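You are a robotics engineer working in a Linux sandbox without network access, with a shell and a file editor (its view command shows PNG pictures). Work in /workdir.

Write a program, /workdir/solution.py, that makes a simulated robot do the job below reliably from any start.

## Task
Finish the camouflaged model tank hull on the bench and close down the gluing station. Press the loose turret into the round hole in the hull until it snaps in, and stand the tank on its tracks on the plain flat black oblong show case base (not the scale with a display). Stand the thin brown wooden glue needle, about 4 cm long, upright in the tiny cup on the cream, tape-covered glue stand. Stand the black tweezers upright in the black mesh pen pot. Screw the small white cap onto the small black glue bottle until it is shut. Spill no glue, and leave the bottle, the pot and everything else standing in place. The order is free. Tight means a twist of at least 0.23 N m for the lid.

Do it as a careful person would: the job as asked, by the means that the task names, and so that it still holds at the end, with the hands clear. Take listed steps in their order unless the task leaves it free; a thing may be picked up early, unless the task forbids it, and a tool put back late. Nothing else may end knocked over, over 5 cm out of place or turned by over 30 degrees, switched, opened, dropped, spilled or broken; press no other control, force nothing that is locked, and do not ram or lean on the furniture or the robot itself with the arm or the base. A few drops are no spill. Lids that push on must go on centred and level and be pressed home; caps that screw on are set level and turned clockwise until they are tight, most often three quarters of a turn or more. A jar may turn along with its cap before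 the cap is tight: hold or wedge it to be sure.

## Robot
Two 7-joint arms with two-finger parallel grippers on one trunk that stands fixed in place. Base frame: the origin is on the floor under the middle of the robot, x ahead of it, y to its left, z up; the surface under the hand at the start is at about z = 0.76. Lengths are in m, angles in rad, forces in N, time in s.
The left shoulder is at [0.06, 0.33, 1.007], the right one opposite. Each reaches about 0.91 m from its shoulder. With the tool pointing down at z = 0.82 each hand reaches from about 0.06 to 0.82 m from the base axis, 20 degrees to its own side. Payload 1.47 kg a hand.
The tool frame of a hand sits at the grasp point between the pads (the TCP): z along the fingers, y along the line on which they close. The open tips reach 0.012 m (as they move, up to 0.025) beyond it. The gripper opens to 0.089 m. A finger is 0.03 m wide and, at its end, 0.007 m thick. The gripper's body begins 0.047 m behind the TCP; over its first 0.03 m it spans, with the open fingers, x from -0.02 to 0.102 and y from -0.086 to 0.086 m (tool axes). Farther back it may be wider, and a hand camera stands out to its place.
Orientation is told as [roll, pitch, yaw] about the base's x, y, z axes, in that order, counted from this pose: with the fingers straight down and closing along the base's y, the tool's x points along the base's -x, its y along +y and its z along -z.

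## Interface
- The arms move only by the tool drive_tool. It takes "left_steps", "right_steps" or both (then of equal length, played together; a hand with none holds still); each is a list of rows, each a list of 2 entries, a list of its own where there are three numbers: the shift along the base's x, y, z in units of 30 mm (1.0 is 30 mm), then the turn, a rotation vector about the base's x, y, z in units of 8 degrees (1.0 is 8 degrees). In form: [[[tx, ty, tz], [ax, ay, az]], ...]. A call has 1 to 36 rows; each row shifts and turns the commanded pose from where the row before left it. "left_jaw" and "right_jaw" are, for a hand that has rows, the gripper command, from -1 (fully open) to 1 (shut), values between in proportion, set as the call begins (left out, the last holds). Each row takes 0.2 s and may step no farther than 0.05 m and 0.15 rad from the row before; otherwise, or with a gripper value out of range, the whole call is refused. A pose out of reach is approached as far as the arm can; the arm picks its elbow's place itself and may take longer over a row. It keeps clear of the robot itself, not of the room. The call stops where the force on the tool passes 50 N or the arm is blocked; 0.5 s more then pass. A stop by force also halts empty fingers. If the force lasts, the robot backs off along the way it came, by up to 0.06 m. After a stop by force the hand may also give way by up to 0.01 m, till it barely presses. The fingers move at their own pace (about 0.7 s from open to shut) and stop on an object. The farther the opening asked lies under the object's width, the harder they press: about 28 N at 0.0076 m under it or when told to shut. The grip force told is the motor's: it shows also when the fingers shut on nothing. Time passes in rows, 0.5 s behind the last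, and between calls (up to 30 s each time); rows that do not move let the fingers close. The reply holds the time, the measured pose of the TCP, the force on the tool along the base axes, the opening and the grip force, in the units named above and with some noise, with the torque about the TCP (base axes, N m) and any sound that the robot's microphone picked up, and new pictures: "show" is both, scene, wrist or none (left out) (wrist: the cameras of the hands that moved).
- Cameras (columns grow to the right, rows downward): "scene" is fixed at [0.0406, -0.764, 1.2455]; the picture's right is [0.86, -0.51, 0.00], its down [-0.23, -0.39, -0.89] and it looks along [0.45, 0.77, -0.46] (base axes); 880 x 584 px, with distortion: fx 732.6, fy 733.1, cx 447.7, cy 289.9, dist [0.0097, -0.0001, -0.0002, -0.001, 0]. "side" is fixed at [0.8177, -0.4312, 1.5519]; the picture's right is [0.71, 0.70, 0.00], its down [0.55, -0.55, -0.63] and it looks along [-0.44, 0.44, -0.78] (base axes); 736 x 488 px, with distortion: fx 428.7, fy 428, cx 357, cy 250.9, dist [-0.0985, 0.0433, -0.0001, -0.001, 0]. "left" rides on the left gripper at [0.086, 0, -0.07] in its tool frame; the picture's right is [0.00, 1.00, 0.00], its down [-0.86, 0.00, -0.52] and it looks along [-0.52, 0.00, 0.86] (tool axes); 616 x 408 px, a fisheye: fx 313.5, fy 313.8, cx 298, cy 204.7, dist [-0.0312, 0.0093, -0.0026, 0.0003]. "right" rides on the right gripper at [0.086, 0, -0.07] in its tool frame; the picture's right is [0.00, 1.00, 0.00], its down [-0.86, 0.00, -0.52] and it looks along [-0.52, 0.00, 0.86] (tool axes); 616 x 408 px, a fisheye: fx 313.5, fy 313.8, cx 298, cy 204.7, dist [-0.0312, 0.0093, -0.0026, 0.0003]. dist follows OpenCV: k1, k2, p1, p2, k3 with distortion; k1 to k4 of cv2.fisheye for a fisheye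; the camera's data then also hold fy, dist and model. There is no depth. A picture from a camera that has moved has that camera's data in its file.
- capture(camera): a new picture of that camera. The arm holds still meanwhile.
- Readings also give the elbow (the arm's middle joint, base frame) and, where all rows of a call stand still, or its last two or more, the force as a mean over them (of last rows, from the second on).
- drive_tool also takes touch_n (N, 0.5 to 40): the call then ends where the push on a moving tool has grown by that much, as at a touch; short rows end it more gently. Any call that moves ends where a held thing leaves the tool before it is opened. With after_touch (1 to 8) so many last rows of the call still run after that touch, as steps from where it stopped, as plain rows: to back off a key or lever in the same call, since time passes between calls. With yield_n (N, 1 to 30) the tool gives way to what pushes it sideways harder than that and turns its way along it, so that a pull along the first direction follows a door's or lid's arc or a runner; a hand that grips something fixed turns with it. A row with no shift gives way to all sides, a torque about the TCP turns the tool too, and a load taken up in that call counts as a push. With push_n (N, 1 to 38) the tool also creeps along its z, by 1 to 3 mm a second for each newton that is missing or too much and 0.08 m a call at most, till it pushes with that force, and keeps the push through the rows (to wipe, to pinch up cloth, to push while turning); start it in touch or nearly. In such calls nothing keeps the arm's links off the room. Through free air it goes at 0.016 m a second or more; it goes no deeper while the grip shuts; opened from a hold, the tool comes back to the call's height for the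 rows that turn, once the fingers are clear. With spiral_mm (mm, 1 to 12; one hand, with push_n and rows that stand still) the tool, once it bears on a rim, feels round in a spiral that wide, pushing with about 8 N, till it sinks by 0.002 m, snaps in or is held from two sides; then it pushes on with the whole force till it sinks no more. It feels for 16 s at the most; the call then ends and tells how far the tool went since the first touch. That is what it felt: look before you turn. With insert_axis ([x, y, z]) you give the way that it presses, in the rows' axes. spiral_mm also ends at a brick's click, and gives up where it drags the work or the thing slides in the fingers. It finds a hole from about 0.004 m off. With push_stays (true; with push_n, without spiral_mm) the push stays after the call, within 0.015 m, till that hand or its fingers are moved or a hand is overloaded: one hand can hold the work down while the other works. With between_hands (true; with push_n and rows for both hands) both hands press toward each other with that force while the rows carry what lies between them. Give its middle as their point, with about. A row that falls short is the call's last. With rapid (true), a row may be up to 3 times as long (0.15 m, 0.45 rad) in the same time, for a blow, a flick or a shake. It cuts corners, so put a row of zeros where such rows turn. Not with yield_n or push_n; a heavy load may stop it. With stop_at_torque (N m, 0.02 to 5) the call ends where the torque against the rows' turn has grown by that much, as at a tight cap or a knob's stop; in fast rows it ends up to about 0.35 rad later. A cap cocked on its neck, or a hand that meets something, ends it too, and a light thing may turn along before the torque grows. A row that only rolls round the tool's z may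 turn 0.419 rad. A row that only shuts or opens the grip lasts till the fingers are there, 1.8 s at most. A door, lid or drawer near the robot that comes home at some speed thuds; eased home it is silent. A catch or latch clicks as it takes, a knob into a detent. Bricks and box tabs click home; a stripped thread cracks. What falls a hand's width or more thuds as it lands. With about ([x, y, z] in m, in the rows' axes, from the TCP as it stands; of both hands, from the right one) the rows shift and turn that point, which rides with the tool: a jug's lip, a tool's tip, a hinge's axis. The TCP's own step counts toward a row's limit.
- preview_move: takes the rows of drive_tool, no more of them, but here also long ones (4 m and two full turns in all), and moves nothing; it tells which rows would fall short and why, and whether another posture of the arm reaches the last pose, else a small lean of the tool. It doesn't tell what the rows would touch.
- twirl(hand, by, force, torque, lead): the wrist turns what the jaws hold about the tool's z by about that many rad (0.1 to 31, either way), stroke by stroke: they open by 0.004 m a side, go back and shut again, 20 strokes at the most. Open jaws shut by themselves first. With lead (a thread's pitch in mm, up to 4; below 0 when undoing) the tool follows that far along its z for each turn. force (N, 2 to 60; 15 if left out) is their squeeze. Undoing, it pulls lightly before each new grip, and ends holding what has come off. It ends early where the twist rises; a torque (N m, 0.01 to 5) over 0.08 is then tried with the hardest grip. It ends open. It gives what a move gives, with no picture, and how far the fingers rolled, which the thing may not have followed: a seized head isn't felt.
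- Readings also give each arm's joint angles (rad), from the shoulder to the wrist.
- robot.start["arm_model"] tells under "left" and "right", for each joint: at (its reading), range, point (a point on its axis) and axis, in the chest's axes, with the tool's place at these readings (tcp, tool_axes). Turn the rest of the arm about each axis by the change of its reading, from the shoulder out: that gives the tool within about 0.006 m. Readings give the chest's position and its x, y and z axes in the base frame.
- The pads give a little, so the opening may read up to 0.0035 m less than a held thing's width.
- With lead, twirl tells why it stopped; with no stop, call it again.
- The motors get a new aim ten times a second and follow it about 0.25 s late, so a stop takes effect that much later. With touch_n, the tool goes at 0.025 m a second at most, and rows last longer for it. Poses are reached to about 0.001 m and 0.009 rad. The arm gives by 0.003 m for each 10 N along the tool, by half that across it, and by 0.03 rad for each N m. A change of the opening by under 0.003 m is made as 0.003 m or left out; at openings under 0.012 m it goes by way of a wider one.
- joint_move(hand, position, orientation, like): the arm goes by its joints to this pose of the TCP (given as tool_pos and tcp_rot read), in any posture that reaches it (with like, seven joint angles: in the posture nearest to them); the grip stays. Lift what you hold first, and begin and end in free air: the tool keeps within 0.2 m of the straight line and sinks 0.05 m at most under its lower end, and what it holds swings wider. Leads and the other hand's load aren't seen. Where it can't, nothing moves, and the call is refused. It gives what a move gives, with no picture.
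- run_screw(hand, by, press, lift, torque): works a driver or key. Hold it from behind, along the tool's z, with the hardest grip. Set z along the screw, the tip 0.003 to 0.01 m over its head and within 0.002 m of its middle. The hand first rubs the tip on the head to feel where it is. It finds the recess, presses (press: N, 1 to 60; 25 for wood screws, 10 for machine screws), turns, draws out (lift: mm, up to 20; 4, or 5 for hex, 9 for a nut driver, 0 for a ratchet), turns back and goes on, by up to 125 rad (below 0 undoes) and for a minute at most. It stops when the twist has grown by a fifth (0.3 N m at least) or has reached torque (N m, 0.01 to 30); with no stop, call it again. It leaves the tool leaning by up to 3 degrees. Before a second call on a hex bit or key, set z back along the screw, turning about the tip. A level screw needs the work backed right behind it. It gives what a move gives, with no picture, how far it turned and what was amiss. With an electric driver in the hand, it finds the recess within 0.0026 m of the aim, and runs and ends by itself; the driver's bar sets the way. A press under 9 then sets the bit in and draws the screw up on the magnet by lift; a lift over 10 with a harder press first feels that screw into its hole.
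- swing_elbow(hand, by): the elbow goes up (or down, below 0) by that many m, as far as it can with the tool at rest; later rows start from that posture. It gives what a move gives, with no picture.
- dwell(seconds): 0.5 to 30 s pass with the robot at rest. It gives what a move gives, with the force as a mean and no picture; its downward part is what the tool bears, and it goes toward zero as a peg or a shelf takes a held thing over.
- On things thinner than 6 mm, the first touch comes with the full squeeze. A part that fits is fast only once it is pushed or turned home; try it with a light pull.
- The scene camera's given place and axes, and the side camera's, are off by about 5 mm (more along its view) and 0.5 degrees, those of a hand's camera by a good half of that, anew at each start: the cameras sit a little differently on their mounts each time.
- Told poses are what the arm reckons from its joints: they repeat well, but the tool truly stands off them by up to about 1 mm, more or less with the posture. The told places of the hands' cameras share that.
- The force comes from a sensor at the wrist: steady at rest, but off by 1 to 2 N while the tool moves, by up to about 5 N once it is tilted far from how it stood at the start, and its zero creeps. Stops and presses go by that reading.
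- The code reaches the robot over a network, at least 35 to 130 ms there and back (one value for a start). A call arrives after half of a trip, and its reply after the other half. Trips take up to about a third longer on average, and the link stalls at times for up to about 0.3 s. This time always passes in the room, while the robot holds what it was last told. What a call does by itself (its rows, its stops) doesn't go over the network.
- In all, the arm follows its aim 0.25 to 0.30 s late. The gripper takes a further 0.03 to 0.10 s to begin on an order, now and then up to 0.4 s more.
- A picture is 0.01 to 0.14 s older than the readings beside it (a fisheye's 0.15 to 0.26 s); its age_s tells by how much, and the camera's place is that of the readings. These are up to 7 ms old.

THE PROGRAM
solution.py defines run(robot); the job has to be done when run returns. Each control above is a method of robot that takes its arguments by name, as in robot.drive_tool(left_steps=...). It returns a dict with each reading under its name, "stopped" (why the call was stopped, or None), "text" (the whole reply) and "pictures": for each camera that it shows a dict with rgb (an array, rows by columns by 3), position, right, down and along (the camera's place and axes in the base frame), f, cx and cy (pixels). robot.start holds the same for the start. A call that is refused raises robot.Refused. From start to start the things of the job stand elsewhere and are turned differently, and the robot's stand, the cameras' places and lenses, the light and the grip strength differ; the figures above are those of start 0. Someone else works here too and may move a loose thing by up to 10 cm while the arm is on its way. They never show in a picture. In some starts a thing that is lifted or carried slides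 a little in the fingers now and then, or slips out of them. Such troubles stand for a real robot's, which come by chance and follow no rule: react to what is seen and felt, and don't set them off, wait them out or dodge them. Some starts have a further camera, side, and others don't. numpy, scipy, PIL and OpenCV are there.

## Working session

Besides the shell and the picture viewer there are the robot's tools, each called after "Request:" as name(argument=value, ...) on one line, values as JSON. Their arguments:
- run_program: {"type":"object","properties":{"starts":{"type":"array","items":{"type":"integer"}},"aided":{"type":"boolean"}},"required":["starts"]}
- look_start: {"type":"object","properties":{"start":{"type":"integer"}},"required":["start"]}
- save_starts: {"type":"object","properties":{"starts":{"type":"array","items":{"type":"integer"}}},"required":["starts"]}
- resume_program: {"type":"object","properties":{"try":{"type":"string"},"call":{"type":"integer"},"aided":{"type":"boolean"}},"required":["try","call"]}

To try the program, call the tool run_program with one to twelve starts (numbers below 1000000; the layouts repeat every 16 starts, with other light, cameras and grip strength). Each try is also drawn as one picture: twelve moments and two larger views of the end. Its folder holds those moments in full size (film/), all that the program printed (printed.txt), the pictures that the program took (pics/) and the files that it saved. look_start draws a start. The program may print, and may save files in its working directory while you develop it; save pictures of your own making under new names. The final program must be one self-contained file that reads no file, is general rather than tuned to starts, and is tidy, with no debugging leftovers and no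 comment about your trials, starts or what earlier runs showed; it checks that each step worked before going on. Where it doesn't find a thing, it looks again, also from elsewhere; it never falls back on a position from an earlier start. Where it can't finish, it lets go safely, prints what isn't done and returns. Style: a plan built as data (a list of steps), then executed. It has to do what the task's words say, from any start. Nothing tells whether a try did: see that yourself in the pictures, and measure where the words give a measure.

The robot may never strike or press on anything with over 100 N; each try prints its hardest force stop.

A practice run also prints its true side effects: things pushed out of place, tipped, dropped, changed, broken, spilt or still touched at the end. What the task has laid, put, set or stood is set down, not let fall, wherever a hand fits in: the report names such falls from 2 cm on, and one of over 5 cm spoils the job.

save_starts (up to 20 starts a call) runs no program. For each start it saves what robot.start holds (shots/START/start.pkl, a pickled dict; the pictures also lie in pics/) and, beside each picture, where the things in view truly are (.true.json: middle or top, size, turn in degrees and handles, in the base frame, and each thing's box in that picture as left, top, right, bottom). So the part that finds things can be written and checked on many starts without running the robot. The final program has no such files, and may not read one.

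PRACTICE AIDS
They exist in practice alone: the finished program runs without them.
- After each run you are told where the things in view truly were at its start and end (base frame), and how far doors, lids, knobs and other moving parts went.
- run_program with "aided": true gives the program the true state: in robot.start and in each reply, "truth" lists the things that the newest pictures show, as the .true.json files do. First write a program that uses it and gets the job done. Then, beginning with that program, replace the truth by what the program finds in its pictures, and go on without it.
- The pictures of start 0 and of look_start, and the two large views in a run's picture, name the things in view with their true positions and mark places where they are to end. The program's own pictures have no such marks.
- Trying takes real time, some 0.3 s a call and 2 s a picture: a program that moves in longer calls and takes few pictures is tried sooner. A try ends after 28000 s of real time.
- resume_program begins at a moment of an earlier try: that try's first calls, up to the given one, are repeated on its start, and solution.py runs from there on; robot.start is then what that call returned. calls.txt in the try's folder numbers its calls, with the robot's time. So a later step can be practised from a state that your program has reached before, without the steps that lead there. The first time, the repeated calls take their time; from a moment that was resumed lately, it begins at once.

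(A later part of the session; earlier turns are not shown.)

```bash
cd /workdir; cat src/c_hand.py
```

```text
# --------------------------------------------------------------------------------------- motion

DOWNWARD = np.diag([-1.0, 1.0, -1.0])       # tool axes at roll, pitch and yaw 0
TRUNK = np.array([(0.06, y, z, 0.065) for y in (0.33, -0.33) for z in (0.78, 0.86, 0.94)]
                 + [(-0.1, 0, z, 0.04) for z in np.arange(0.8, 1.6, 0.06)])
NO_LOAD = np.zeros((0, 4))
HEADROOM = 0.012                            # least clearance of the fingers and their load in flight
FLIGHT_LEVELS = [0.82, 0.835, 0.85, 0.88, 0.92, 0.97, 1.03, 1.1]


@dataclass
class Way:
    """One way of doing something: the poses that a hand goes through, and what speaks against it."""
    hand: "Hand"
    poses: list
    gap: float
    cost: float = 0.0
    grip: "Grip" = None                     # by which it takes something
    groping: float = math.inf               # what it costs if there is something in the way of the fingers


@dataclass
class Route:
    """How a hand gets to a way and on through it: the key poses, and the trail of its postures."""
    cost: float
    way: Way
    keys: list
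    by_joints: bool                         # whether it first has to go by its joints to the trail's start
    trail: np.ndarray = None


def rows_through(place, axes, poses):
    """The shifts and turns that lead from the place and axes through the poses."""
    turns = tool_axes(poses) @ np.swapaxes([axes, *tool_axes(poses[:-1])], 1, 2)
    return np.c_[np.diff([place, *poses[:, :3]], axis=0), Rotation.from_matrix(turns).as_rotvec()]


def in_short_rows(rows):
    """The same motion, with rows that are too long for the robot cut into equal parts."""
    parts = np.maximum(np.ceil(np.maximum(norm(rows[:, :3]) / 0.049, norm(rows[:, 3:]) / 0.148)), 1).astype(int)
    return list(np.repeat(rows / parts[:, None], parts, 0))


def penalty(clearance, least, ample):
    """0 with ample clearance, rising to 3 at the least that is allowed, endless below that."""
    return np.where(clearance < least, np.inf, 3 * np.clip((ample - clearance) / (ample - least), 0, 1) ** 2)


def crowding(arms, other):
    """Penalty for how close an arm, in any array of postures, comes to the other; both are given as balls."""
    cost = penalty(np.minimum(ball_gap(arms[..., LINKS, :], other), ball_gap(arms, other[LINKS])), 0.04, 0.08)
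    close = norm(arms[..., 0, :3] - other[0, :3]) < 0.35
    near = arms[close]
    bodies = np.minimum(ball_gap(near[:, BODY], other[:LINKS.start]), ball_gap(near[:, FINGERS], other[BODY]))
    cost[close] += penalty(bodies, 0.004, 0.03) + penalty(ball_gap(near[:, FINGERS], other[FINGERS]), 0.0, 0.005)
    return cost


def flight_cost(room, place, axes, gap, load):
    """Penalty for how close a hand and its load come to things at these places in the air."""
    fingers, body = hand_balls(gap)
    ends = room.clearance(carried(np.vstack([fingers, load]), place, axes), CLUTTER)
    return (penalty(room.clearance(carried(body, place, axes), CLUTTER), 0.005, 0.03)
            + np.where(ends < HEADROOM, np.inf, 0))


class Hand:
    """One arm with its gripper: readings, straight moves, and routes that keep clear of everything."""

    def __init__(self, robot, side, readings):
        self.robot, self.side, self.readings = robot, side, readings
        self.chain = Chain(robot.start["arm_model"][side], robot.start["chest position"])
        self.other = None
        self.hold = None                        # what the hand has picked up
        self.aim = None                         # the commanded place and axes, while they are known
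        self.rest = np.array([0.3, math.copysign(0.44, self.chain.shoulder[1]), 1.12])

    def read(self, name):
        return np.array(self.readings[f"{self.side}_{name}"])

    place = property(lambda self: self.read("tool_pos"))
    axes = property(lambda self: Rotation.from_euler("xyz", self.read("tcp_rot")).as_matrix() @ DOWNWARD)
    joints = property(lambda self: self.read("joint angles"))
    gap = property(lambda self: float(self.read("finger_gap")))
    load = property(lambda self: self.hold.balls if self.hold else NO_LOAD)
    airy = property(lambda self: AIRY + len(self.load) * 0.008)

    @property
    def pose(self):
        axes = self.axes
        return np.r_[self.place, math.atan2(axes[0, 1], -axes[1, 1]), math.atan2(axes[2, 0], -axes[2, 2])]

    def call(self, control, **arguments):
        try:
            reply = getattr(self.robot, control)(**arguments)
        except self.robot.Refused as refusal:
            raise Setback(f"{control} was refused: {refusal}") from None
        self.readings.update(reply)
        return reply

    def picture(self):
        return self.robot.capture(camera=self.side)["pictures"][self.side]

    def steps(self, rows):
        """The robot's form of the rows; here a row is a shift in m and a rotation vector in rad."""
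        return {f"{self.side}_steps": [[(row[:3] / 0.03).tolist(), (row[3:] / (8 * DEG)).tolist()]
                                       for row in np.asarray(rows, float)]}

    def drive(self, rows, gap=None, **options):
        options.update(self.steps(rows))
        if gap is not None:
            options[f"{self.side}_jaw"] = float(np.clip(1 - 2 * gap / WIDE_OPEN, -1, 1))
        aim, self.aim = self.aim, None
        reply = self.call("drive_tool", **options)
        self.check_hold()
        if gap is not None and not reply["stopped"]:
            self.aim = aim
        return reply

    def check_hold(self):
        if self.hold and self.gap < self.hold.grip.width / 2:
            raise Slip(f"the {self.hold.name} slipped out of the fingers")

    def set_gap(self, gap):
        self.drive(np.zeros((1, 6)), gap)

    def line(self, *poses, step=None, **options):
        """Straight through the poses, turning the short way round; tells why it stopped, if it did."""
        step = step or (0.03 if self.hold else 0.04)
        keys = np.array([self.pose, *poses])
        keys[:, 3] = np.unwrap(keys[:, 3])
        (place, axes), rows = self.aim or (self.place, self.axes), []
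        for a, b in zip(keys, keys[1:]):
            count = max(math.ceil(norm(b[:3] - a[:3]) / step), math.ceil(norm(b[3:] - a[3:]) / 0.13), 1)
            if rows and rows[-1][:3] @ (b - a)[:3] < 0.9 * norm(rows[-1][:3]) * norm((b - a)[:3]):
                rows.append(np.zeros(6))        # the arm would cut the corner otherwise
            rows += in_short_rows(rows_through(place, axes, between([a, b], count)[1:]))
            place, axes = b[:3], tool_axes(b)
        for first in range(0, len(rows), 36):
            reply = self.drive(rows[first:first + 36], **options)
            if reply["stopped"]:
                return reply["stopped"]
            if any("out of reach" in key for key in reply):
                raise Setback(f"the {self.side} arm was at the end of its reach")
        self.aim = place, axes
        return None

    def go(self, *poses, **options):
        """Like line, but the hand has to get there."""
        for _ in range(3):
            stopped = self.line(*poses, **options)
            if stopped and "left the tool" not in stopped:
                raise Setback(f"the {self.side} hand was {stopped}")
            if not stopped:
                if norm(self.place - poses[-1][:3]) < 0.002 and abs(self.axes - tool_axes(poses[-1])).max() < 0.03:
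                    return
                self.aim, poses = None, poses[-1:]
        raise Setback(f"the {self.side} hand did not reach its place")

    def touch(self, pose, force=3.0):
        """Slowly toward the pose; tells whether something was met on the way."""
        return bool(self.line(pose, step=0.004, touch_n=force))

    def press(self, rows, force):
        """Push down with the force through the rows, then ease off."""
        self.drive(rows, push_n=force)
        self.drive([[0, 0, 0.0003 * max(self.lift() - 3, 0), 0, 0, 0]])

    def lift(self):
        """The steady upward force on the hand."""
        self.drive(np.zeros((4, 6)))
        return self.read("mean force")[2]

    def balls(self, q=None, gap=None):
        """Balls round the whole arm, as it stands unless told otherwise."""
        q = self.joints if q is None else q
        hand = carried(np.vstack(hand_balls(self.gap if gap is None else gap)), *self.chain.forward(q)[:2])
        return np.concatenate([hand, self.chain.link_balls(q)], -2)

    def arm_cost(self, room, trails, gap):
        """Penalty for trails of postures: strain, and closeness to the room and to the robot.

        A trail that begins in the present posture may take a few steps to get out of a tight spot.
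        """
        balls = self.balls(trails, gap)
        body, links = balls[..., BODY, :], balls[..., LINKS, :]
        own = np.minimum(ball_gap(np.concatenate([balls[..., :LINKS.start:3, :], links[..., 2:, :]], -2), TRUNK),
                         ball_gap(body, links[..., :4, :]))
        cost = (penalty(room.clearance(links[..., 1:, :], CLUTTER), 0.01, 0.04) + penalty(own, 0.0, 0.03)
                + penalty(self.chain.leeway(trails).min(-1), 0.12, 0.3) / 3 + self.chain.strain(trails))
        cost += crowding(balls, self.other.balls())
        leaving = np.logical_and.accumulate(np.isinf(cost), -1) & (norm(trails - self.joints) < 0.6)
        return 0.5 * (np.where(leaving, 3, cost).max(-1) + cost[..., -1])

    def rated(self, room, routes, postures):
        """The routes that the arm can follow from the postures, with that cost added."""
        if not routes:
            return []
        trails, miss = self.chain.follow(np.array(postures), between([route.keys for route in routes], 12))
        steps = norm(np.diff(trails, axis=1))
        costs = self.arm_cost(room, trails, max(route.way.gap for route in routes)) + 0.04 * steps.sum(1)
        costs[(miss > 0.004) | (steps.max(1) > 0.9)] = np.inf
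        return [replace(route, cost=route.cost + cost, trail=trail)
                for route, cost, trail in zip(routes, costs, trails) if np.isfinite(cost)]

    def direct_routes(self, room, ways, here, q, gap, load):
        """Routes up, across and down from the pose here, which leave the posture to the robot."""
        routes, haste = [], 2 if len(load) else 1
        for way in ways:
            first = way.poses[0]
            short = wrap(first[3] - here[3])
            for swing in (short, short - math.copysign(math.tau, short))[:1 + (abs(short) > 0.6)]:
                poses = np.add(way.poses, [0, 0, 0, here[3] + swing - first[3], 0])
                heights = np.unique(np.maximum(FLIGHT_LEVELS, min(here[2], first[2])))
                legs = np.array([[here, raised(here, z), raised(poses[0], z), poses[0]] for z in heights])
                paths = between(legs[:, 1:], 14)
                cost = flight_cost(room, paths[..., :3], tool_axes(paths), gap, load).max(-1)
                cost += haste * (2 * norm(np.diff(legs[..., :3], axis=1)).sum(1) + 0.15 * abs(swing))
                if np.isfinite(cost.min()):
                    routes.append(Route(way.cost + cost.min(), way, [*legs[cost.argmin()], *poses[1:]], False))
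        return self.rated(room, routes, [q] * len(routes))

    def joint_routes(self, room, ways):
        """Routes by the joints to a fresh posture high above each way's first pose."""
        routes, postures = [], []
        for way in ways:
            above = raised(way.poses[0], self.airy)
            for q in self.chain.good_postures(above, 4):
                effort = 2 * norm(above[:3] - self.place) + 0.1 * norm(q - self.joints) + (6 if self.hold else 0.8)
                routes.append(Route(way.cost + effort, way, [above, *way.poses], True))
                postures.append(q)
        return self.rated(room, routes, postures)

    def swing_keys(self, room, start, goal):
        """Postures through which the joints can go from start to goal, or None."""
        halfway = (start + goal) / 2
        rests = self.chain.good_postures(np.r_[self.rest, 0, 0], 3)
        for via in ([], [halfway - [0, 0.3 * np.sign(halfway[1]), 0, 0, 0, 0, 0]], *([q] for q in rests)):
            keys = np.array([start, *via, goal])
            trail = between(keys, 30)
            flight = flight_cost(room, *self.chain.forward(trail)[:2], self.gap, self.load).max()
            if np.isfinite(flight + self.arm_cost(room, trail, self.gap)):
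                return keys
        return None

    def move_joints(self, goal, depth=0):
        """Go by the joints to the posture, in halves where the robot finds no way."""
        place, axes = self.chain.forward(goal)[:2]
        with warnings.catch_warnings():
            warnings.simplefilter("ignore")     # any of the angles will do where they aren't unique
            angles = Rotation.from_matrix(axes @ DOWNWARD).as_euler("xyz")
        try:
            reply = self.call("joint_move", hand=self.side, position=place.tolist(),
                              orientation=angles.tolist(), like=goal.tolist())
        except Setback:
            if depth == 2:
                raise
            self.move_joints((self.joints + goal) / 2, depth + 1)
            return self.move_joints(goal, depth + 1)
        self.aim = None
        self.check_hold()
        if reply["stopped"]:
            raise Setback(f"the {self.side} arm was {reply['stopped']}")

    def rise(self, room):
        """Up to where the posture may change, and toward the shoulder if the arm is too short otherwise."""
        top, inward = raised(self.pose, self.airy), compass(bearing(self.chain.shoulder - self.place))
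        for pull in (0, 0.06, 0.12, 0.18):
            way = Way(self, [moved(top, inward * pull)], self.gap)
            for route in self.direct_routes(room, [way], self.pose, self.joints, self.gap, self.load):
                return self.go(*route.keys[1:])
        return self.go(top)

    def travel(self, room, route):
        """Go along the route to the first pose of its way, unless it turns out to be barred; tells which."""
        if not route.by_joints:
            rows = rows_through(self.place, self.axes, between(route.keys, 7)[1:])
            if any("fall short" in key for key in self.call("preview_move", **self.steps(rows))):
                return False
            up, across, down = route.keys[1:4]
            self.go(up, (up + across) / 2, across, down)
            return True
        self.rise(room)
        keys = self.swing_keys(room, self.joints, route.trail[0])
        if keys is None:
            return False
        for a, b in zip(keys, keys[1:]):
            for q in between([a, b], math.ceil(abs(b - a)[:6].max() / 0.7 + 0.01))[1:]:
                self.move_joints(q)
        self.go(route.way.poses[0])
        return True


def cleared(room, ways, gap, load):
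    """The ways with their first pose raised as far as it takes to fly there."""
    kept = []
    for way in ways:
        firsts = np.add(way.poses[0], np.outer(np.arange(0, 0.2, 0.005), [0, 0, 1, 0, 0]))
        cost = flight_cost(room, firsts[:, :3], tool_axes(firsts), gap, load) + 0.06 * np.arange(len(firsts))
        if np.isfinite(cost.min()):
            kept.append(replace(way, poses=[firsts[cost.argmin()], *way.poses[1:]], cost=way.cost + 0.06 * cost.argmin()))
    return kept


def feasible(room, ways):
    """The ways on which the hand itself stays clear of things, with their closeness added to the cost."""
    kept = []
    for way in ways:
        path = between([way.poses[0], *way.poses], 5)
        fingers, body = (carried(balls, path[:, :3], tool_axes(path)) for balls in hand_balls(way.gap))
        cost = (penalty(room.clearance(body, BENCH), 0.003, 0.02)
                + np.minimum(penalty(room.clearance(fingers), 0.0, 0.008), way.groping)).max()
        if np.isfinite(cost):
            kept.append(replace(way, cost=way.cost + float(cost)))
    return kept


def plan_routes(room, work_room, ways, then=None):
    """Routes to the ways, the best first.

    work_room is the room without what the ways are meant to touch.  then tells, for a route, the
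    cost of what has to follow it.
    """
    routes = []
    for hand in dict.fromkeys(way.hand for way in ways):
        own = feasible(work_room, cleared(room, [way for way in ways if way.hand is hand], hand.gap, hand.load))
        routes += hand.direct_routes(room, own, hand.pose, hand.joints, hand.gap, hand.load)
        routes += hand.joint_routes(room, own)
    routes.sort(key=lambda route: route.cost)
    if then:
        whole, least = [], math.inf
        for route in routes[:150]:
            if whole and route.cost + least - 0.5 > whole[0].cost:
                break
            more = then(route)
            if np.isfinite(more):
                least = min(least, more, 3.0)
                whole = sorted(whole + [replace(route, cost=route.cost + more)], key=lambda route: route.cost)
        routes = whole
    if not routes:
        raise Setback("no arm can get there")
    return routes
```

```bash
cd /workdir; cat src/e_bench.py
```

```text
# ------------------------------------------------------------------------------------- the bench

LOOK_TILT = 31 * DEG                        # the hand's camera then looks straight down
SURVEY = [(0.31, 0.31), (0.49, 0.46), (0.6, 0.31), (0.58, 0.1), (0.31, 0.1)]      # for the left hand; the right mirrors it
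UNKNOWN = 0.93                              # what hasn't been looked at counts as filled up to here
BEYOND = [(oblong(1.2, 0.4) + [0.5, y], UNKNOWN) for y in (-0.72, 0.72)] + [(oblong(0.3, 1.8) + [1.0, 0], UNKNOWN)]


def overhead(point, heading, height=0.17):
    """The pose in which the hand's camera looks straight down at the point."""
    return pose_for(point + UP * height, heading, LOOK_TILT, EYE)


class Bench:
    """The two hands, and what they have seen on the bench."""

    def __init__(self, robot):
        readings = dict(robot.start)
        self.hands = [Hand(robot, side, readings) for side in ("left", "right")]
        self.hands[0].other, self.hands[1].other = self.hands[::-1]
        self.mounts = {}
        self.views = []                         # of the last survey
        self.things = {}
        self.forms = {name: [name] for name in BLOCKS}      # in which each thing is looked for
        self.vain_spots = {name: [] for name in BLOCKS}     # where a close look didn't show it
        self.tried = []                         # the last poses of the ways taken in this attempt
        self.mishaps = []                       # those of attempts that went wrong

    def room(self, *without):
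        if not self.views:
            return Room([(oblong(1.0, 1.8, 0.15), UNKNOWN)])
        return Room(BEYOND + [(thing.spread(outline), thing.place[2] + height)
                              for name, thing in self.things.items() if name not in without
                              for outline, height in BLOCKS[name]])

    def plan(self, ways, *touching, then=None):
        """Routes to the ways, the best first; ways on which something went wrong count as worse."""
        def troubles(pose):
            return sum(norm(pose[:3] - other[:3]) < 0.02 and abs(tool_axes(pose) - tool_axes(other)).max() < 0.07
                       for other in self.mishaps)

        ways = [replace(way, cost=way.cost + 2 * troubles(way.poses[-1])) for way in ways]
        return plan_routes(self.room(), self.room(*touching), ways, then)

    def reach(self, ways, *touching, then=None):
        """Bring a hand to the first pose of the best of the ways, and return that way."""
        for route in self.plan(ways, *touching, then=then)[:20]:
            self.tried.append(route.way.poses[-1])
            if route.way.hand.travel(self.room(), route):
                return route.way
            self.tried.pop()
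        raise Setback("the arm has no free way")

    def park(self, hand):
        """Take the hand aside, with its elbow outward, and open it."""
        def elbow_inward(route):
            return 25 * max(0.39 - abs(hand.chain.forward(route.trail[-1])[2][1]), 0)

        if norm(hand.place - hand.rest) > 0.1:
            self.reach([Way(hand, [pose_for(hand.rest, heading, LOOK_TILT)], hand.gap) for heading in circle(8)],
                       then=elbow_inward)
        if hand.gap < WIDE_OPEN - 0.003:
            hand.set_gap(WIDE_OPEN)

    def hover(self, hands, point, height):
        """Bring one of the hands to where its camera looks straight down on the point, and return that hand."""
        return self.reach([Way(hand, [overhead(point, heading, height)], WIDE_OPEN)
                           for hand in hands for heading in circle(8)]).hand

    def close_look(self, hand, name):
        return located(self.forms[name], View(hand.picture(), self.mounts[hand]), self.things[name])

    def survey(self, shift):
        """Take views that cover the whole bench."""
        views = []
        for hand in self.hands:
            self.park(hand.other)
            pictures = [self.hover([hand], np.array([x + shift, np.sign(hand.rest[1]) * y + shift, BENCH]), 0.32).picture()
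                        for x, y in SURVEY]
            if hand not in self.mounts:
                self.mounts[hand] = Mount(pictures)
            views += [View(picture, self.mounts[hand]) for picture in pictures]
        self.park(self.hands[-1])
        self.views = views

    def spot(self, name):
        thing = found(self.forms[name], self.views, self.room(name), self.vain_spots[name])
        if thing:
            self.things[name] = thing
        return thing

    def search(self, *names):
        """Look over the whole bench for the things, and again from other places for those that don't show."""
        for shift in (0.0, 0.045, -0.045):
            self.survey(shift)
            names = [name for name in names if not self.spot(name)]
            if not names:
                return
        raise Missing(*names)

    def where(self, name):
        if name not in self.things:
            self.search(name)
        return self.things[name]

    def approach(self, name, ways_to, then=None):
        """Bring a hand to the first pose of a way to the thing, and fit the way to what it sees from there."""
        for _ in range(5):
            thing = self.where(name)
            way = self.reach(ways_to(thing), name, then=then)
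            seen = self.close_look(way.hand, name)
            if seen:
                self.things[name] = seen
                if seen.close_to(thing):
                    return replace(way, poses=[seen.like(thing, pose) for pose in way.poses])
            else:
                self.vain_spots[name].append(thing.spot)
                self.mishaps.append(self.tried[-1])
            self.park(way.hand)
            if not seen:
                self.search(name)
        raise Missing(name)

    def inspect(self, name, hands):
        """Have one of the hands take a close look at the thing, and return that hand."""
        return self.approach(name, lambda thing: [Way(hand, [overhead(thing.place, heading)], WIDE_OPEN)
                                                  for hand in hands for heading in circle(8)]).hand

    def confirm(self, former, name, expected):
        """Check by sight, from other sides if need be, that the former thing has become the named one."""
        del self.things[former]
        self.things[name] = replace(expected, form=name)
        for _ in range(3):
            hand = self.hover(self.hands, expected.place, 0.15 + max(height for _, height in BLOCKS[name]))
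            seen = self.close_look(hand, name)
            if seen and norm(seen.place - expected.place) < 0.02:
                return
            self.mishaps.append(self.tried[-1])
            self.park(hand)
        self.things[former] = replace(self.things.pop(name), form=former)
        raise Setback(f"no {name} is to be seen")

    def stand_clear(self):
        """Put down what is held where it was taken, let go, and take both hands away."""
        for hand in sorted(self.hands, key=lambda hand: -hand.place[2]):
            if hand.hold and hand.gap > hand.hold.grip.width / 2:
                try:
                    self.put_back(hand)
                except Setback as setback:
                    print(f"could not put the {hand.hold.name} back: {setback}")
            hand.hold = None
            if hand.place[2] < AIRY and hand.gap < WIDE_OPEN - 0.003:
                hand.set_gap(min(hand.gap + 0.01, WIDE_OPEN))
                hand.go(moved(hand.pose, UP * 0.07))
            self.park(hand)

    def put_back(self, hand):
        pose = hand.hold.pose
        self.reach([Way(hand, [moved(pose, UP * 0.07), moved(pose, UP * 0.008)], hand.gap)])
        hand.touch(moved(pose, -UP * 0.004), 2.5)
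        self.things[hand.hold.name] = hand.hold.thing
```

```bash
cd /workdir; cat src/d_things.py src/d2_eyes.py
```

```text
# ------------------------------------------------------------------------------------ the things

@dataclass
class Thing:
    """Where a thing is: the foot of its axis, the direction in which it points, and which of its looks it has."""
    place: np.ndarray
    angle: float = 0.0
    form: str = None

    spot = property(lambda self: complex(*self.place[:2]))

    def point(self, along, up=0.0):
        return self.place + along * compass(self.angle) + up * UP

    def spread(self, points):
        """Points given in the thing's own axes, in the base frame."""
        n = points.shape[-1]
        return points @ turn(2, self.angle)[:n, :n].T + self.place[:n]

    def close_to(self, other):
        return self.form == other.form and norm(self.place - other.place) < 0.008 and abs(wrap(self.angle - other.angle)) < 0.15

    def like(self, other, pose):
        """The pose that stands to this thing as the given one does to the other."""
        swing = wrap(self.angle - other.angle)
        return np.r_[self.place + turn(2, swing) @ (pose[:3] - other.place), pose[3] + swing, pose[4]]


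BOTTLE_TOP, CUP_DEPTH, POT_TOP, POT_FLOOR, DECK, CASE_TOP = 0.073, 0.019, 0.098, 0.004, 0.022, 0.012
HULL = oblong(0.104, 0.05, -0.0555)         # about the hole, which lies a little toward the front
STAND = (disc(0.042), 0.006)                # about the cup that it bears

# Outlines and heights of the room that each thing takes up.
BLOCKS = {
    "cap": [(disc(0.009), 0.016)],
    "bottle": [(disc(0.014), BOTTLE_TOP)],
    "capped bottle": [(disc(0.014), 0.079)],
    "turret": [(oblong(0.046, 0.034, -0.026), 0.018), (oblong(0.08, 0.004, 0), 0.018)],
    "hull": [(HULL, DECK)],
    "tank": [(HULL, DECK), (oblong(0.052, 0.034), 0.034), (oblong(0.16, 0.004), 0.034)],
    "case": [(oblong(0.16, 0.075), CASE_TOP)],
    "tank on its base": [(oblong(0.16, 0.075), CASE_TOP + 0.034)],
    "tweezers": [],
    "pot": [(disc(0.041), POT_TOP)],
    "filled pot": [(disc(0.052), 0.147)],
    "needle": [],
    "cup": [STAND, (disc(0.007), CUP_DEPTH)],
    "filled cup": [STAND, (disc(0.018), 0.037)],
    "curing box": [(oblong(0.19, 0.19, -0.15) + [0, 0.065], 0.111), (oblong(0.04, 0.09, 0.04) + [0, 0.065], 0.055)],
}

# Balls (x, y, z, radius; in the thing's own axes) round the things that are carried.
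BALLS = {
    "cap": np.array([(0, 0, 0.009, 0.01)]),
    "turret": np.array([(x, 0, 0.011, 0.011) for x in (-0.014, 0, 0.012)] + [(x, 0, 0.012, 0.005) for x in (0.04, 0.06, 0.075)]),
    "tank": np.array([(x, y, 0.011, 0.012) for x in (-0.045, -0.015, 0.015, 0.042) for y in (-0.015, 0.015)]),
    "tweezers": np.array([(x, 0, 0.0045, 0.005) for x in np.linspace(-0.066, 0.066, 9)]),
    "needle": np.array([(x, 0, 0.002, 0.002) for x in (-0.004, 0.011, 0.027)]),
}

# ---------------------------------------------------------------------------------------- sight

EYE = np.array([0.0861, 0.0, -0.0695])      # place and axes of a hand's camera in tool axes
EYE_AXES = np.array([[0, 1, 0], [-0.857, 0, -0.516], [-0.516, 0, 0.857]]).T
FAINT = 0.15                                # a score that isn't worth a second look
TINTS = np.float32([[0.5, 0.5, -1], [1, -1, 0]]).T      # from red, green and blue to yellowness and redness
LIGHT, YELLOW, RED, STREAK = range(4)       # the channels of a view, all on a logarithmic scale


def mirrored(points):
    return np.vstack([points, np.multiply(points, [1, -1, 1])])


def fisheye(lens, rays):
    """The pixels at which rays, given in the camera's axes, show."""
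    aside = np.maximum(norm(rays[..., :2]), 1e-9)
    angle = np.arctan2(aside, rays[..., 2])
    radius = angle * np.polyval([*lens["dist"][::-1], 1], angle ** 2)
    return rays[..., :2] * (radius / aside)[..., None] * [lens["f"], lens["fy"]] + [lens["cx"], lens["cy"]]


def log_colours(picture):
    return np.log(cv2.GaussianBlur(picture["rgb"].astype(np.float32), None, 0.6) + 12)


def values_at(image, pixels):
    return ndimage.map_coordinates(image, [pixels[..., 1], pixels[..., 0]], order=1, mode="nearest")


def corrected(place, axes, error):
    return place + axes @ error[:3], axes @ Rotation.from_rotvec(error[3:]).as_matrix()


class Mount:
    """How a hand's camera truly sits, judged by where the open fingers show in pictures of different places."""

    EDGES = mirrored(np.vstack([np.linspace((0.015, 0.0464, 0.012), (0.015, 0.05, 0.012), 4),
                                np.linspace((0.011, 0.0443, 0.0124), (-0.012, 0.0443, 0.0124), 8),
                                np.linspace((-0.015, 0.0443, 0.008), (-0.015, 0.0443, -0.021), 8),
                                np.linspace((0.015, 0.0516, 0.01), (0.015, 0.0516, 0.001), 5)]))
    PADS = mirrored(np.linspace((0, 0.0444, 0.005), (0, 0.0444, -0.02), 10))
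    FINGER = np.array([(x, y, z) for x in (-0.016, 0.016) for y, z in ((0.0435, 0.0135), (0.053, 0.0135), (0.0435, -0.04), (0.06, -0.04))])
    KNUCKLES = np.array([(0.012, y, z) for y, z in ((0.05, -0.02), (0.09, -0.02), (0.11, -0.06), (0.05, -0.06))])
    BODY_ROW = 360                          # the gripper's body fills the picture from this row on

    def __init__(self, pictures):
        self.lens = pictures[0]
        brightest = np.max([picture["rgb"].max(2) for picture in pictures], 0).astype(np.float32)
        halfway = (np.percentile(values_at(brightest, self.pixels(self.PADS, np.zeros(6))), 25) + np.median(brightest)) / 2
        dark = cv2.resize(brightest, None, fx=3, fy=3, interpolation=cv2.INTER_CUBIC) < halfway
        outside = (ndimage.distance_transform_edt(~dark) - ndimage.distance_transform_edt(dark)) / 3

        def misfit(error):
            return values_at(outside, 3 * self.pixels(self.EDGES, error) + 1)

        shifts = np.mgrid[-6:7, -6:7, -4:5, :1, :1, :1].reshape(6, -1).T * [0.0015, 0.0015, 0.003, 0, 0, 0]
        rough = min(shifts, key=lambda error: np.minimum(abs(misfit(error)), 4).sum())
        self.error = least_squares(lambda error: np.r_[misfit(error) / 0.5, error / 0.004], rough,
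                                   x_scale=0.001, loss="soft_l1").x
        self.neutral = np.median([log_colours(picture)[:self.BODY_ROW] @ TINTS for picture in pictures], (0, 1, 2))
        self.hidden = np.zeros(brightest.shape, np.uint8)
        self.hidden[self.BODY_ROW:] = 1
        for part in (self.FINGER, self.KNUCKLES):
            for corners in np.split(self.pixels(mirrored(part), self.error), 2):
                cv2.fillConvexPoly(self.hidden, cv2.convexHull(np.round(corners).astype(np.int32)), 1)

    def pixels(self, points, error):
        place, axes = corrected(EYE, EYE_AXES, error)
        return fisheye(self.lens, (points - place) @ axes)


class View:
    """A picture redrawn as a plain camera in the same place would see it, looking straight down.

    Places on the bench are complex numbers here: x + iy.
    """

    FOCUS, HALF = 320, 330                  # in pixels

    def __init__(self, picture, mount):
        told = Rotation.from_matrix(np.transpose([picture["right"], picture["down"], picture["along"]])).as_matrix()
        place, axes = corrected(np.array(picture["position"]), told, mount.error)
        self.spot, self.height = complex(*place[:2]), place[2]
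        y, x = np.mgrid[-self.HALF:self.HALF + 1, -self.HALF:self.HALF + 1] / self.FOCUS
        pixels = fisheye(picture, np.stack([x, y, -np.ones_like(x)], -1) @ axes).astype(np.float32)
        colours = log_colours(picture)
        tints = np.maximum(colours @ TINTS - mount.neutral, -0.08)      # blue and green count as plain grey
        green = colours[..., 1].copy()
        channels = colours.max(2), *cv2.split(tints), abs(green - cv2.GaussianBlur(green, None, 1.5))
        self.channels = [cv2.remap(np.where(mount.hidden, np.nan, channel), pixels, None, cv2.INTER_LINEAR, borderValue=np.nan)
                         for channel in channels]

    def sample(self, channel, points, spots, angles, foot):
        """The channel at a thing's points (columns) for each of its poses (rows); nan where they don't show."""
        scale = (self.FOCUS / (self.height - foot - points[:, 2])).astype(np.float32)
        offsets = np.exp(1j * angles[:, None]).astype(np.complex64) * (points[:, 0] + 1j * points[:, 1]).astype(np.complex64)
        pixels = ((spots - self.spot)[:, None].astype(np.complex64) + offsets) * scale + self.HALF * (1 + 1j)
        pixels = pixels.view(np.float32).reshape(len(spots), -1, 2)
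        return np.vstack([cv2.remap(self.channels[channel], pixels[first:first + 30000], None, cv2.INTER_LINEAR, borderValue=np.nan)
                          for first in range(0, len(spots), 30000)])


@dataclass
class Cue:
    """Points of a thing that differ in a channel from their partners round it: fully so by `full`, not at all by `none`.

    Of several sets of partners the most telling counts, since the thing itself may hide some.  Without
    partners, the points' own level counts.  If either way will do, so does the opposite difference.
    """
    channel: int
    points: np.ndarray
    partners: list
    full: float
    none: float = 0.0
    either_way: bool = False

    def strength(self, view, *poses):
        own = view.sample(self.channel, self.points, *poses)
        steps = np.array([own - view.sample(self.channel, partners, *poses) for partners in self.partners] or [own])
        if self.either_way:
            steps = np.copysign(steps, self.full)
        share = np.clip(np.fmax.reduce((steps - self.none) / (self.full - self.none)), -1, 1)
        shown = np.isfinite(share)
        count = shown.sum(1)
        return np.where(count >= 0.55 * shown.shape[1], np.nansum(share, 1) / np.maximum(count, 1), np.nan)


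@dataclass
class Sighting:
    score: float
    spot: complex
    angle: float


@dataclass
class Look:
    """What a thing looks like from above.  Its first cue is the same however the thing is turned."""
    cues: list
    sure: float                             # the least score that counts from close by; from afar, half of it does
    turns: int = 1                          # how many directions have to be tried
    step: float = 0.002                     # and how closely spaced the places
    foot: float = BENCH
    reversible: bool = False

    def scores(self, view, spots, angles, least=-1.0):
        """From 0 to 1 for each pose, nan where too little of the thing would show; exact only from least on."""
        scores = np.ones(len(spots))
        for cue in self.cues[::-1]:
            live = scores > least
            if live.any():
                scores[live] *= np.maximum(cue.strength(view, spots[live], angles[live], self.foot), 0)
        return scores

    def settled(self, view, spot, angle):
        """The middle of the poses that fit best close to the given one; None if they don't show."""
        turning = (self.turns > 1) * 4
        x, y, turned = np.mgrid[-7:8, -7:8, -turning:turning + 1].reshape(3, -1)
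        for fineness in (0.3, 0.2):
            spots = spot + (x + 1j * y) * self.step * fineness
            angles = angle + turned * math.tau / self.turns * fineness
            scores = self.scores(view, spots, angles)
            if np.isnan(scores).mean() > 0.5:
                return None
            best = np.nanmax(scores)
            weights = np.exp((np.nan_to_num(scores) - best) / 0.03)
            spot, angle = np.average(spots, weights=weights), np.average(angles, weights=weights)
        return Sighting(float(best), spot, float(angle))

    def sightings(self, view, middle, radius, count):
        """The places within the radius of the middle where the view looks most like the thing."""
        x, y = np.mgrid[-radius:radius:self.step, -radius:radius:self.step].reshape(2, -1)
        spots = middle + (x + 1j * y)[np.hypot(x, y) < radius]
        spots = spots[(spots.real > 0.14) & (abs(spots.imag) < 0.55)]
        rough = np.nan_to_num(self.cues[0].strength(view, spots, np.zeros(1), self.foot))
        spots = spots[np.argsort(-rough)[:np.clip((rough > 0.4).sum(), 1, 2000)]]
        spots, angles = np.repeat(spots, self.turns), np.tile(circle(self.turns), len(spots))
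        scores, found = np.nan_to_num(self.scores(view, spots, angles, FAINT)), []
        while len(found) < count and scores.max() > FAINT:
            best = scores.argmax()
            found.append(self.settled(view, spots[best], angles[best]))
            scores[(abs(spots - spots[best]) < 4 * self.step) & (np.cos(angles - angles[best]) > 0)] = 0
        return sorted(filter(None, found), key=lambda sighting: -sighting.score)

    def thing(self, sighting, form, expected_angle=0.0):
        """The thing as sighted; where several directions look alike, the one nearest to the expected."""
        alike = 2 if self.reversible else 1
        angle = expected_angle + (self.turns > 1) * wrap(alike * (sighting.angle - expected_angle)) / alike
        return Thing(np.array([sighting.spot.real, sighting.spot.imag, self.foot]), angle, form)


# The points of the looks are written in mm.

def dots(*points):
    return np.array(points) / 1000


def ring(radius, z, count=16):
    return (radius * compass(circle(count)) + z * UP) / 1000


def frame(back, front, half, z):
    """Points along the four sides of an oblong."""
    sides = np.linspace((back, half, z), (front, half, z), 10)[1:-1]
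    return mirrored(np.vstack([sides, [(x, share * half, z) for x in (back, front) for share in (0.2, 0.6)]])) / 1000


def strip(xs, ys, z):
    """Points on both sides of the x axis."""
    return mirrored(np.transpose(np.broadcast_arrays(xs, ys, z))) / 1000


BLADES = np.array([[-68, -60, -52, -42, -30, -18, -6, 6, 18, 30, 42, 51], [0, 0, 0, 0.4, 1.2, 2, 2.7, 3.2, 3.5, 3.5, 3.3, 3]])
TURRET_SIDES = np.array([[-25, -25, -20, -13, -1, 5, 10, 14], [3, 9, 14.7, 16, 16, 15.5, 12, 7.5]])
TURRET_NORMALS = np.array([[-1, -1, -0.25, 0, 0, 0.1, 0.72, 0.72], [0, 0, 0.97, 1, 1, 1, 0.7, 0.7]])
FLANKS = np.array([[-64, -52, -40, -28, -16, -4, 8, 20, 32, 44], [4, 4.1, 4.1, 4.1, 4.1, 4.1, 4.1, 3.8, 3, 2.1]])
PATCHES = np.array([[-22.5, -18, -13.5, -8.5, -2, 4.5, 14.5, 8, 12.5, -6.5],        # the light ones of the turret's camouflage
                    [4, -11.5, 10, 13, 11.5, 13, 1.5, -3, -7.5, -5], [25] * 10]).T / 1000
GROUND = np.array([[-16, -17, -11, -8, -2, 4, 9, 1, 3, -13], [2, -5, 3, 7, 5, 7.5, 6, -2, -9, -4], [25] * 10]).T / 1000
GREEN_PATCH = ring(1, 25, 10) + dots((-2.5, -3.5, 0))
SHOULDERS = [ring(radius, 44) for radius in (11.6, 12.4, 13.2)]
HANDLE = dots(*((x, 0, 2) for x in (-4.5, -2, 0, 2, 4.5)))
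SLOTS = np.array([(x, y, 105) for x in (-122, -107, -92) for y in np.arange(8, 90, 19)]) / 1000
HULL_CUES = [Cue(YELLOW, frame(-50, 42, 21.5, 22), [frame(-55, 47.5, 26, 22), frame(-58, 51, 28, 0)], 0.12),
             Cue(LIGHT, strip([-46, -46, -41, -41], [6, 12, 6, 12], 22), [strip(-33, [6, 12, 6, 12], 22)], -0.12, 0.2)]
RIM_CUE = Cue(LIGHT, np.tile(ring(38, 97, 12), (2, 1)), [np.vstack([ring(33, 97, 12), ring(43, 97, 12)])], -0.4)
CASE_CUE = Cue(LIGHT, frame(-77, 77, 34.5, 12), [frame(-83, 83, 40.5, z) for z in (12, 0)], -0.5)
CAP_CUES = [Cue(YELLOW, ring(6, 16), [ring(13, 16), ring(13, 0)], 0.04, -0.03),
            Cue(LIGHT, ring(13, 0), [ring(7.3, 16)], -0.6, -0.9),
            Cue(LIGHT, ring(18, 0), [ring(11, 16), ring(11, 0)], 0.05, -0.1)]
TURRET_RIM = strip(*(TURRET_SIDES - 1.8 * TURRET_NORMALS), 14)
ROUND_TURRET = [strip(*(TURRET_SIDES + 2 * TURRET_NORMALS), z) for z in (14, 5)]
GUN, BESIDE_GUN = (strip(np.arange(28, 73, 11), aside, 12) for aside in (0, 4.5))
TWEEZERS_CUES = [Cue(LIGHT, ring(1.5, 4), [ring(10, 4)], -0.15, 0.15),
                 Cue(LIGHT, strip([-66.5, -66.5], 0, 4), [strip([-73, -78], 0, 4)], -0.3, 0.8, either_way=True)]
LOOKS = {
    "cap": Look([Cue(LIGHT, ring(7, 16), [ring(10.5, 16), ring(11, 0)], 0.16), *CAP_CUES,
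                 Cue(STREAK, ring(3, 16), [ring(8.6, 16)], -0.01, 0.01)], 0.7),
    "upturned cap": Look([Cue(LIGHT, ring(7.4, 16), [ring(4.5, 16)], 0.4), *CAP_CUES,
                          Cue(LIGHT, ring(7.4, 16), [ring(10.5, 16), ring(11, 0)], 0.08, -0.05)], 0.7, step=0.0015),
    "lying cap": Look([Cue(LIGHT, ring(5, 16), [ring(11, 0)], 0.12), *CAP_CUES,
                       Cue(YELLOW, strip([-7, 7], 7.5, 12), [strip([-9.5, 9.5], 10, 9)], 0.06, 0.02, either_way=True),
                       Cue(LIGHT, strip([-7, -7, 7, 7], [1, 5, 1, 5], 16), [strip([-9.2, -9.2, 9.2, 9.2], [1, 5, 1, 5], 9)], 0.15),
                       Cue(LIGHT, strip([-5, 0, 5], 7.5, 13), [strip([-5, 0, 5], 0, 17)], -0.08, 0.08),
                       Cue(LIGHT, strip([9.3, 9.3], [1, 3], 9), [strip([-9.3, -9.3], [1, 3], 9)], -0.15, 0.8)],
                      0.65, turns=36, step=0.0015),
    "bottle": Look([Cue(LIGHT, ring(11.8, 46), [ring(15.5, 44)], -0.5),
                    Cue(LIGHT, ring(3, 73), [ring(16, 44)], -1.0),
                    Cue(LIGHT, ring(9, 57), [ring(11.8, 47)], 0.3, -0.2)], 0.55),
    "capped bottle": Look([Cue(LIGHT, ring(3, 78), SHOULDERS, 0.6), Cue(LIGHT, ring(7.5, 78), SHOULDERS, 0.6),
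                           Cue(LIGHT, ring(17, 44), SHOULDERS, 0.4)], 0.6, step=0.001),
    "turret": Look([Cue(YELLOW, ring(9, 14), [ring(31, 14)], 0.12), Cue(YELLOW, TURRET_RIM, ROUND_TURRET, 0.2),
                    Cue(YELLOW, GUN, [BESIDE_GUN], 0.1, -0.02)], 0.6, turns=120, foot=BENCH + 0.004),
    "upturned turret": Look([Cue(LIGHT, ring(7.5, 18), [ring(12, 13)], -0.2, -0.05), Cue(YELLOW, ring(12.5, 13), [], 0.1),
                             Cue(LIGHT, ring(7, 18), [ring(3, 18)], 0.05, 0.15, either_way=True),
                             Cue(LIGHT, ring(7, 18), [ring(13, 13)], -0.7, -1.1),
                             Cue(LIGHT, TURRET_RIM, ROUND_TURRET, -0.2, either_way=True),
                             Cue(LIGHT, GUN, [BESIDE_GUN], -0.15, 0.05, either_way=True)], 0.42, turns=120),
    "turret on the hull": Look([Cue(YELLOW, ring(12, 25), [ring(62, 10)], 0.2), Cue(YELLOW, GROUND, [], 0.18, 0.05),
                                *(Cue(LIGHT, PATCHES[half::2], [GROUND[half::2]], 0.22) for half in (0, 1)),
                                Cue(YELLOW, PATCHES, [GROUND], -0.05, 0.03),
                                Cue(RED, GREEN_PATCH, [GROUND], -0.08)], 0.42, turns=60, foot=BENCH + 0.004),
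    "hull": Look([Cue(LIGHT, ring(8.8, 22), [ring(12, 22)], -0.7),
                  Cue(LIGHT, ring(9.7, 22), [ring(11, 22)], -1.0, 1.5), *HULL_CUES], 0.5, turns=48),
    "tank": Look([Cue(YELLOW, ring(15, 25), [ring(62, 10)], 0.15), *HULL_CUES,
                  Cue(LIGHT, strip([-12, -8, -4, 0, 4], 3, 28), [strip(-30, [6, 8, 10, 12, 14], 22)], -0.3, -0.5)],
                 0.45, turns=48, step=0.003),
    "case": Look([Cue(LIGHT, ring(25, 12), [ring(95, 0)], -0.4, 0.3), CASE_CUE,
                  Cue(STREAK, frame(-60, 60, 22, 12), [], 0.04, 0.08)], 0.4, turns=72, step=0.003, reversible=True),
    "tank on its base": Look([Cue(YELLOW, ring(15, 37), [], 0.15), CASE_CUE,
                              Cue(LIGHT, frame(-42, 42, 18, 34), [frame(-72, 72, 34.5, 12)], 0.4)],
                             0.6, turns=72, step=0.003, reversible=True),
    "flat tweezers": Look([*TWEEZERS_CUES, Cue(LIGHT, strip([51, 51], 0, 4), [strip([59, 63], 0, 4)], -0.3, 0.6),
                           *(Cue(LIGHT, strip(xs, ys - 1.3, 4), [strip(xs, 0, 4)], 0.1, 0.35, either_way=True)
                             for xs, ys in (FLANKS[:, :4], FLANKS[:, 6:9])),
                           Cue(LIGHT, strip(FLANKS[0, 7:], 0, 4), [strip(FLANKS[0, 7:], 4.5, 4)], -0.6, -0.1),
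                           *(Cue(LIGHT, inner, [outer], -0.45) for inner, outer in
                             zip(*(np.split(strip(FLANKS[0], FLANKS[1] + aside, 4), 2) for aside in (-1.3, 2))))],
                          0.65, turns=180),
    "tweezers": Look([*TWEEZERS_CUES, Cue(LIGHT, strip(*BLADES[:, 7:], 4), [strip(BLADES[0, 7:], 0, 4)], -0.1, 0.7),
                      Cue(LIGHT, strip([51, 51], 3, 4), [strip([58, 63], 3, 4)], -0.3, 0.6),
                      Cue(LIGHT, strip([-64, -58, -52, -46], 0, 4), [strip([-64, -58, -52, -46], 3, 4)], -0.35, either_way=True),
                      *(Cue(LIGHT, blade, [blade + [0, aside, 0]], -0.45)
                        for blade, aside in zip(np.split(strip(*BLADES, 4), 2), (0.005, -0.005)))], 0.38, turns=180),
    "pot": Look([RIM_CUE, Cue(LIGHT, ring(28, 4), [ring(46, 0)], -0.4)], 0.7),
    "filled pot": Look([RIM_CUE, Cue(LIGHT, strip([43, 45, 47], 0, 97), [strip([43, 45, 47], 5, 97)], -0.3)], 0.85, turns=180),
    "needle": Look([Cue(YELLOW, ring(0.5, 2), [ring(9, 0)], 0.18),
                    Cue(STREAK, strip([-22, -16, -12, 34, 40, 46], 1, 1), [], 0.04, 0.08),
                    Cue(STREAK, strip(np.arange(10, 27, 4), 2.5, 1), [], 0.03, 0.08),
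                    Cue(STREAK, strip(np.arange(10, 27, 2), 0, 1), [strip(np.arange(10, 27, 2), 3, 1)], 0.02, -0.04),
                    Cue(RED, HANDLE, [HANDLE + [0, aside, 0] for aside in (-0.004, 0.004)], 0.06),
                    Cue(RED, HANDLE, [ring(9, 0, 5)], 0.16, 0.27),
                    *(Cue(YELLOW, dots((3 * end, 0, 2)), [dots((9.5 * end, 0, 2))], 0.17) for end in (1, -1)),
                    *(Cue(YELLOW, HANDLE, [HANDLE + [0, aside, 0]], 0.17) for aside in (-0.0035, 0.0035))],
                   0.5, turns=72, step=0.0015),
    "cup": Look([Cue(YELLOW, ring(4.8, 19), [ring(8.5, 19), ring(9, 0)], -0.12),
                 Cue(YELLOW, ring(11, 0), [], 0.12, 0.0),
                 Cue(RED, ring(9, 0), [], 0.02, 0.07),
                 Cue(LIGHT, ring(3, 15), [ring(10, 0)], 0, -0.3)], 0.75, foot=BENCH + 0.019),
    "filled cup": Look([Cue(RED, ring(0.5, 28), [ring(5.5, 28)], 0.06), Cue(YELLOW, ring(0.5, 28), [ring(5.5, 28)], 0.12)],
                       0.85, step=0.001, foot=BENCH + 0.019),
    "curing box": Look([Cue(RED, ring(4, 108), [ring(24, 105)], 0.4, 0.2),
                        Cue(LIGHT, SLOTS, [SLOTS + [0, 0.0095, 0]], -0.4, -0.15)], 0.8, turns=180, step=0.003),
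}

# The forms in which a thing may lie once it has been handled; a look that others can pass for comes after them.
FORMS = {"cap": ["upturned cap", "lying cap", "cap"],
         "turret": ["upturned turret", "turret", "turret on the hull"],
         "tweezers": ["flat tweezers", "tweezers"]}


def ranked(look, views):
    """Sightings of a thing, the best first, each judged by all views that show its place."""
    candidates, judged = [], []
    for view in views:
        candidates += look.sightings(view, view.spot, 0.3, 3)
    for candidate in sorted(candidates, key=lambda sighting: -sighting.score):
        if all(abs(candidate.spot - other.spot) > 0.006 or math.cos(candidate.angle - other.angle) < 0 for other in judged):
            seen = [(look.settled(view, candidate.spot, candidate.angle), abs(candidate.spot - view.spot))
                    for view in views if abs(candidate.spot - view.spot) < 0.32]
            scores, weights = zip((candidate.score, 1), *((sighting.score, (0.1 + aside) ** -2) for sighting, aside in seen if sighting))
            judged.append(replace(candidate, score=np.average(scores, weights=weights)))
    return sorted(judged, key=lambda sighting: -sighting.score)


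def found(forms, views, room, vain_spots):
    """The likeliest place of a thing in views from afar, or None.

    It can't lie inside what stands in the room, and spots that were looked at in vain count for less.
    """
    def worth(candidate):
        form, sighting = candidate
        free = room.clearance(np.array([[sighting.spot.real, sighting.spot.imag, BENCH + 0.05, 0]])) > 0
        return free * sighting.score / LOOKS[form].sure * 0.7 ** sum(abs(sighting.spot - spot) < 0.015 for spot in vain_spots)

    best = max(((form, sighting) for form in forms for sighting in ranked(LOOKS[form], views)), key=worth, default=None)
    return LOOKS[best[0]].thing(best[1], best[0]) if best and worth(best) > 0.5 else None


def located(forms, view, expected):
    """The thing near its expected place, in the first of the forms that a view from close by shows; or None."""
    for form in forms:
        look = LOOKS[form]
        for best in look.sightings(view, expected.spot, 0.03, 3)[:1]:
            if best.score > look.sure:
                return look.thing(best, form, expected.angle)
    return None


def bareness(views):
    """A function that tells how far round points on the bench the views show nothing but its plain, light top."""
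    cell, corner = 0.002, np.array([0.1, -0.6])
    spots = (np.mgrid[:350, :600].transpose(1, 2, 0) * cell + corner) @ [1, 1j]
    lights = np.array([view.sample(LIGHT, np.zeros((1, 3)), spots.ravel(), np.zeros(1), BENCH).reshape(spots.shape) for view in views])
    lights[[abs(spots - view.spot) > 0.25 for view in views]] = np.nan
    edges = np.hypot(*np.gradient(ndimage.gaussian_filter(lights, (0, 0.8, 0.8)), axis=(1, 2)))
    plain = (edges < 0.04) & (lights > np.nanmedian(lights) - 0.3)
    distances = cell * ndimage.distance_transform_edt(np.pad(2 * plain.sum(0) > np.isfinite(edges).sum(0), 1))[1:-1, 1:-1]
    return lambda points: values_at(distances.T, (points[..., :2] - corner) / cell)
```

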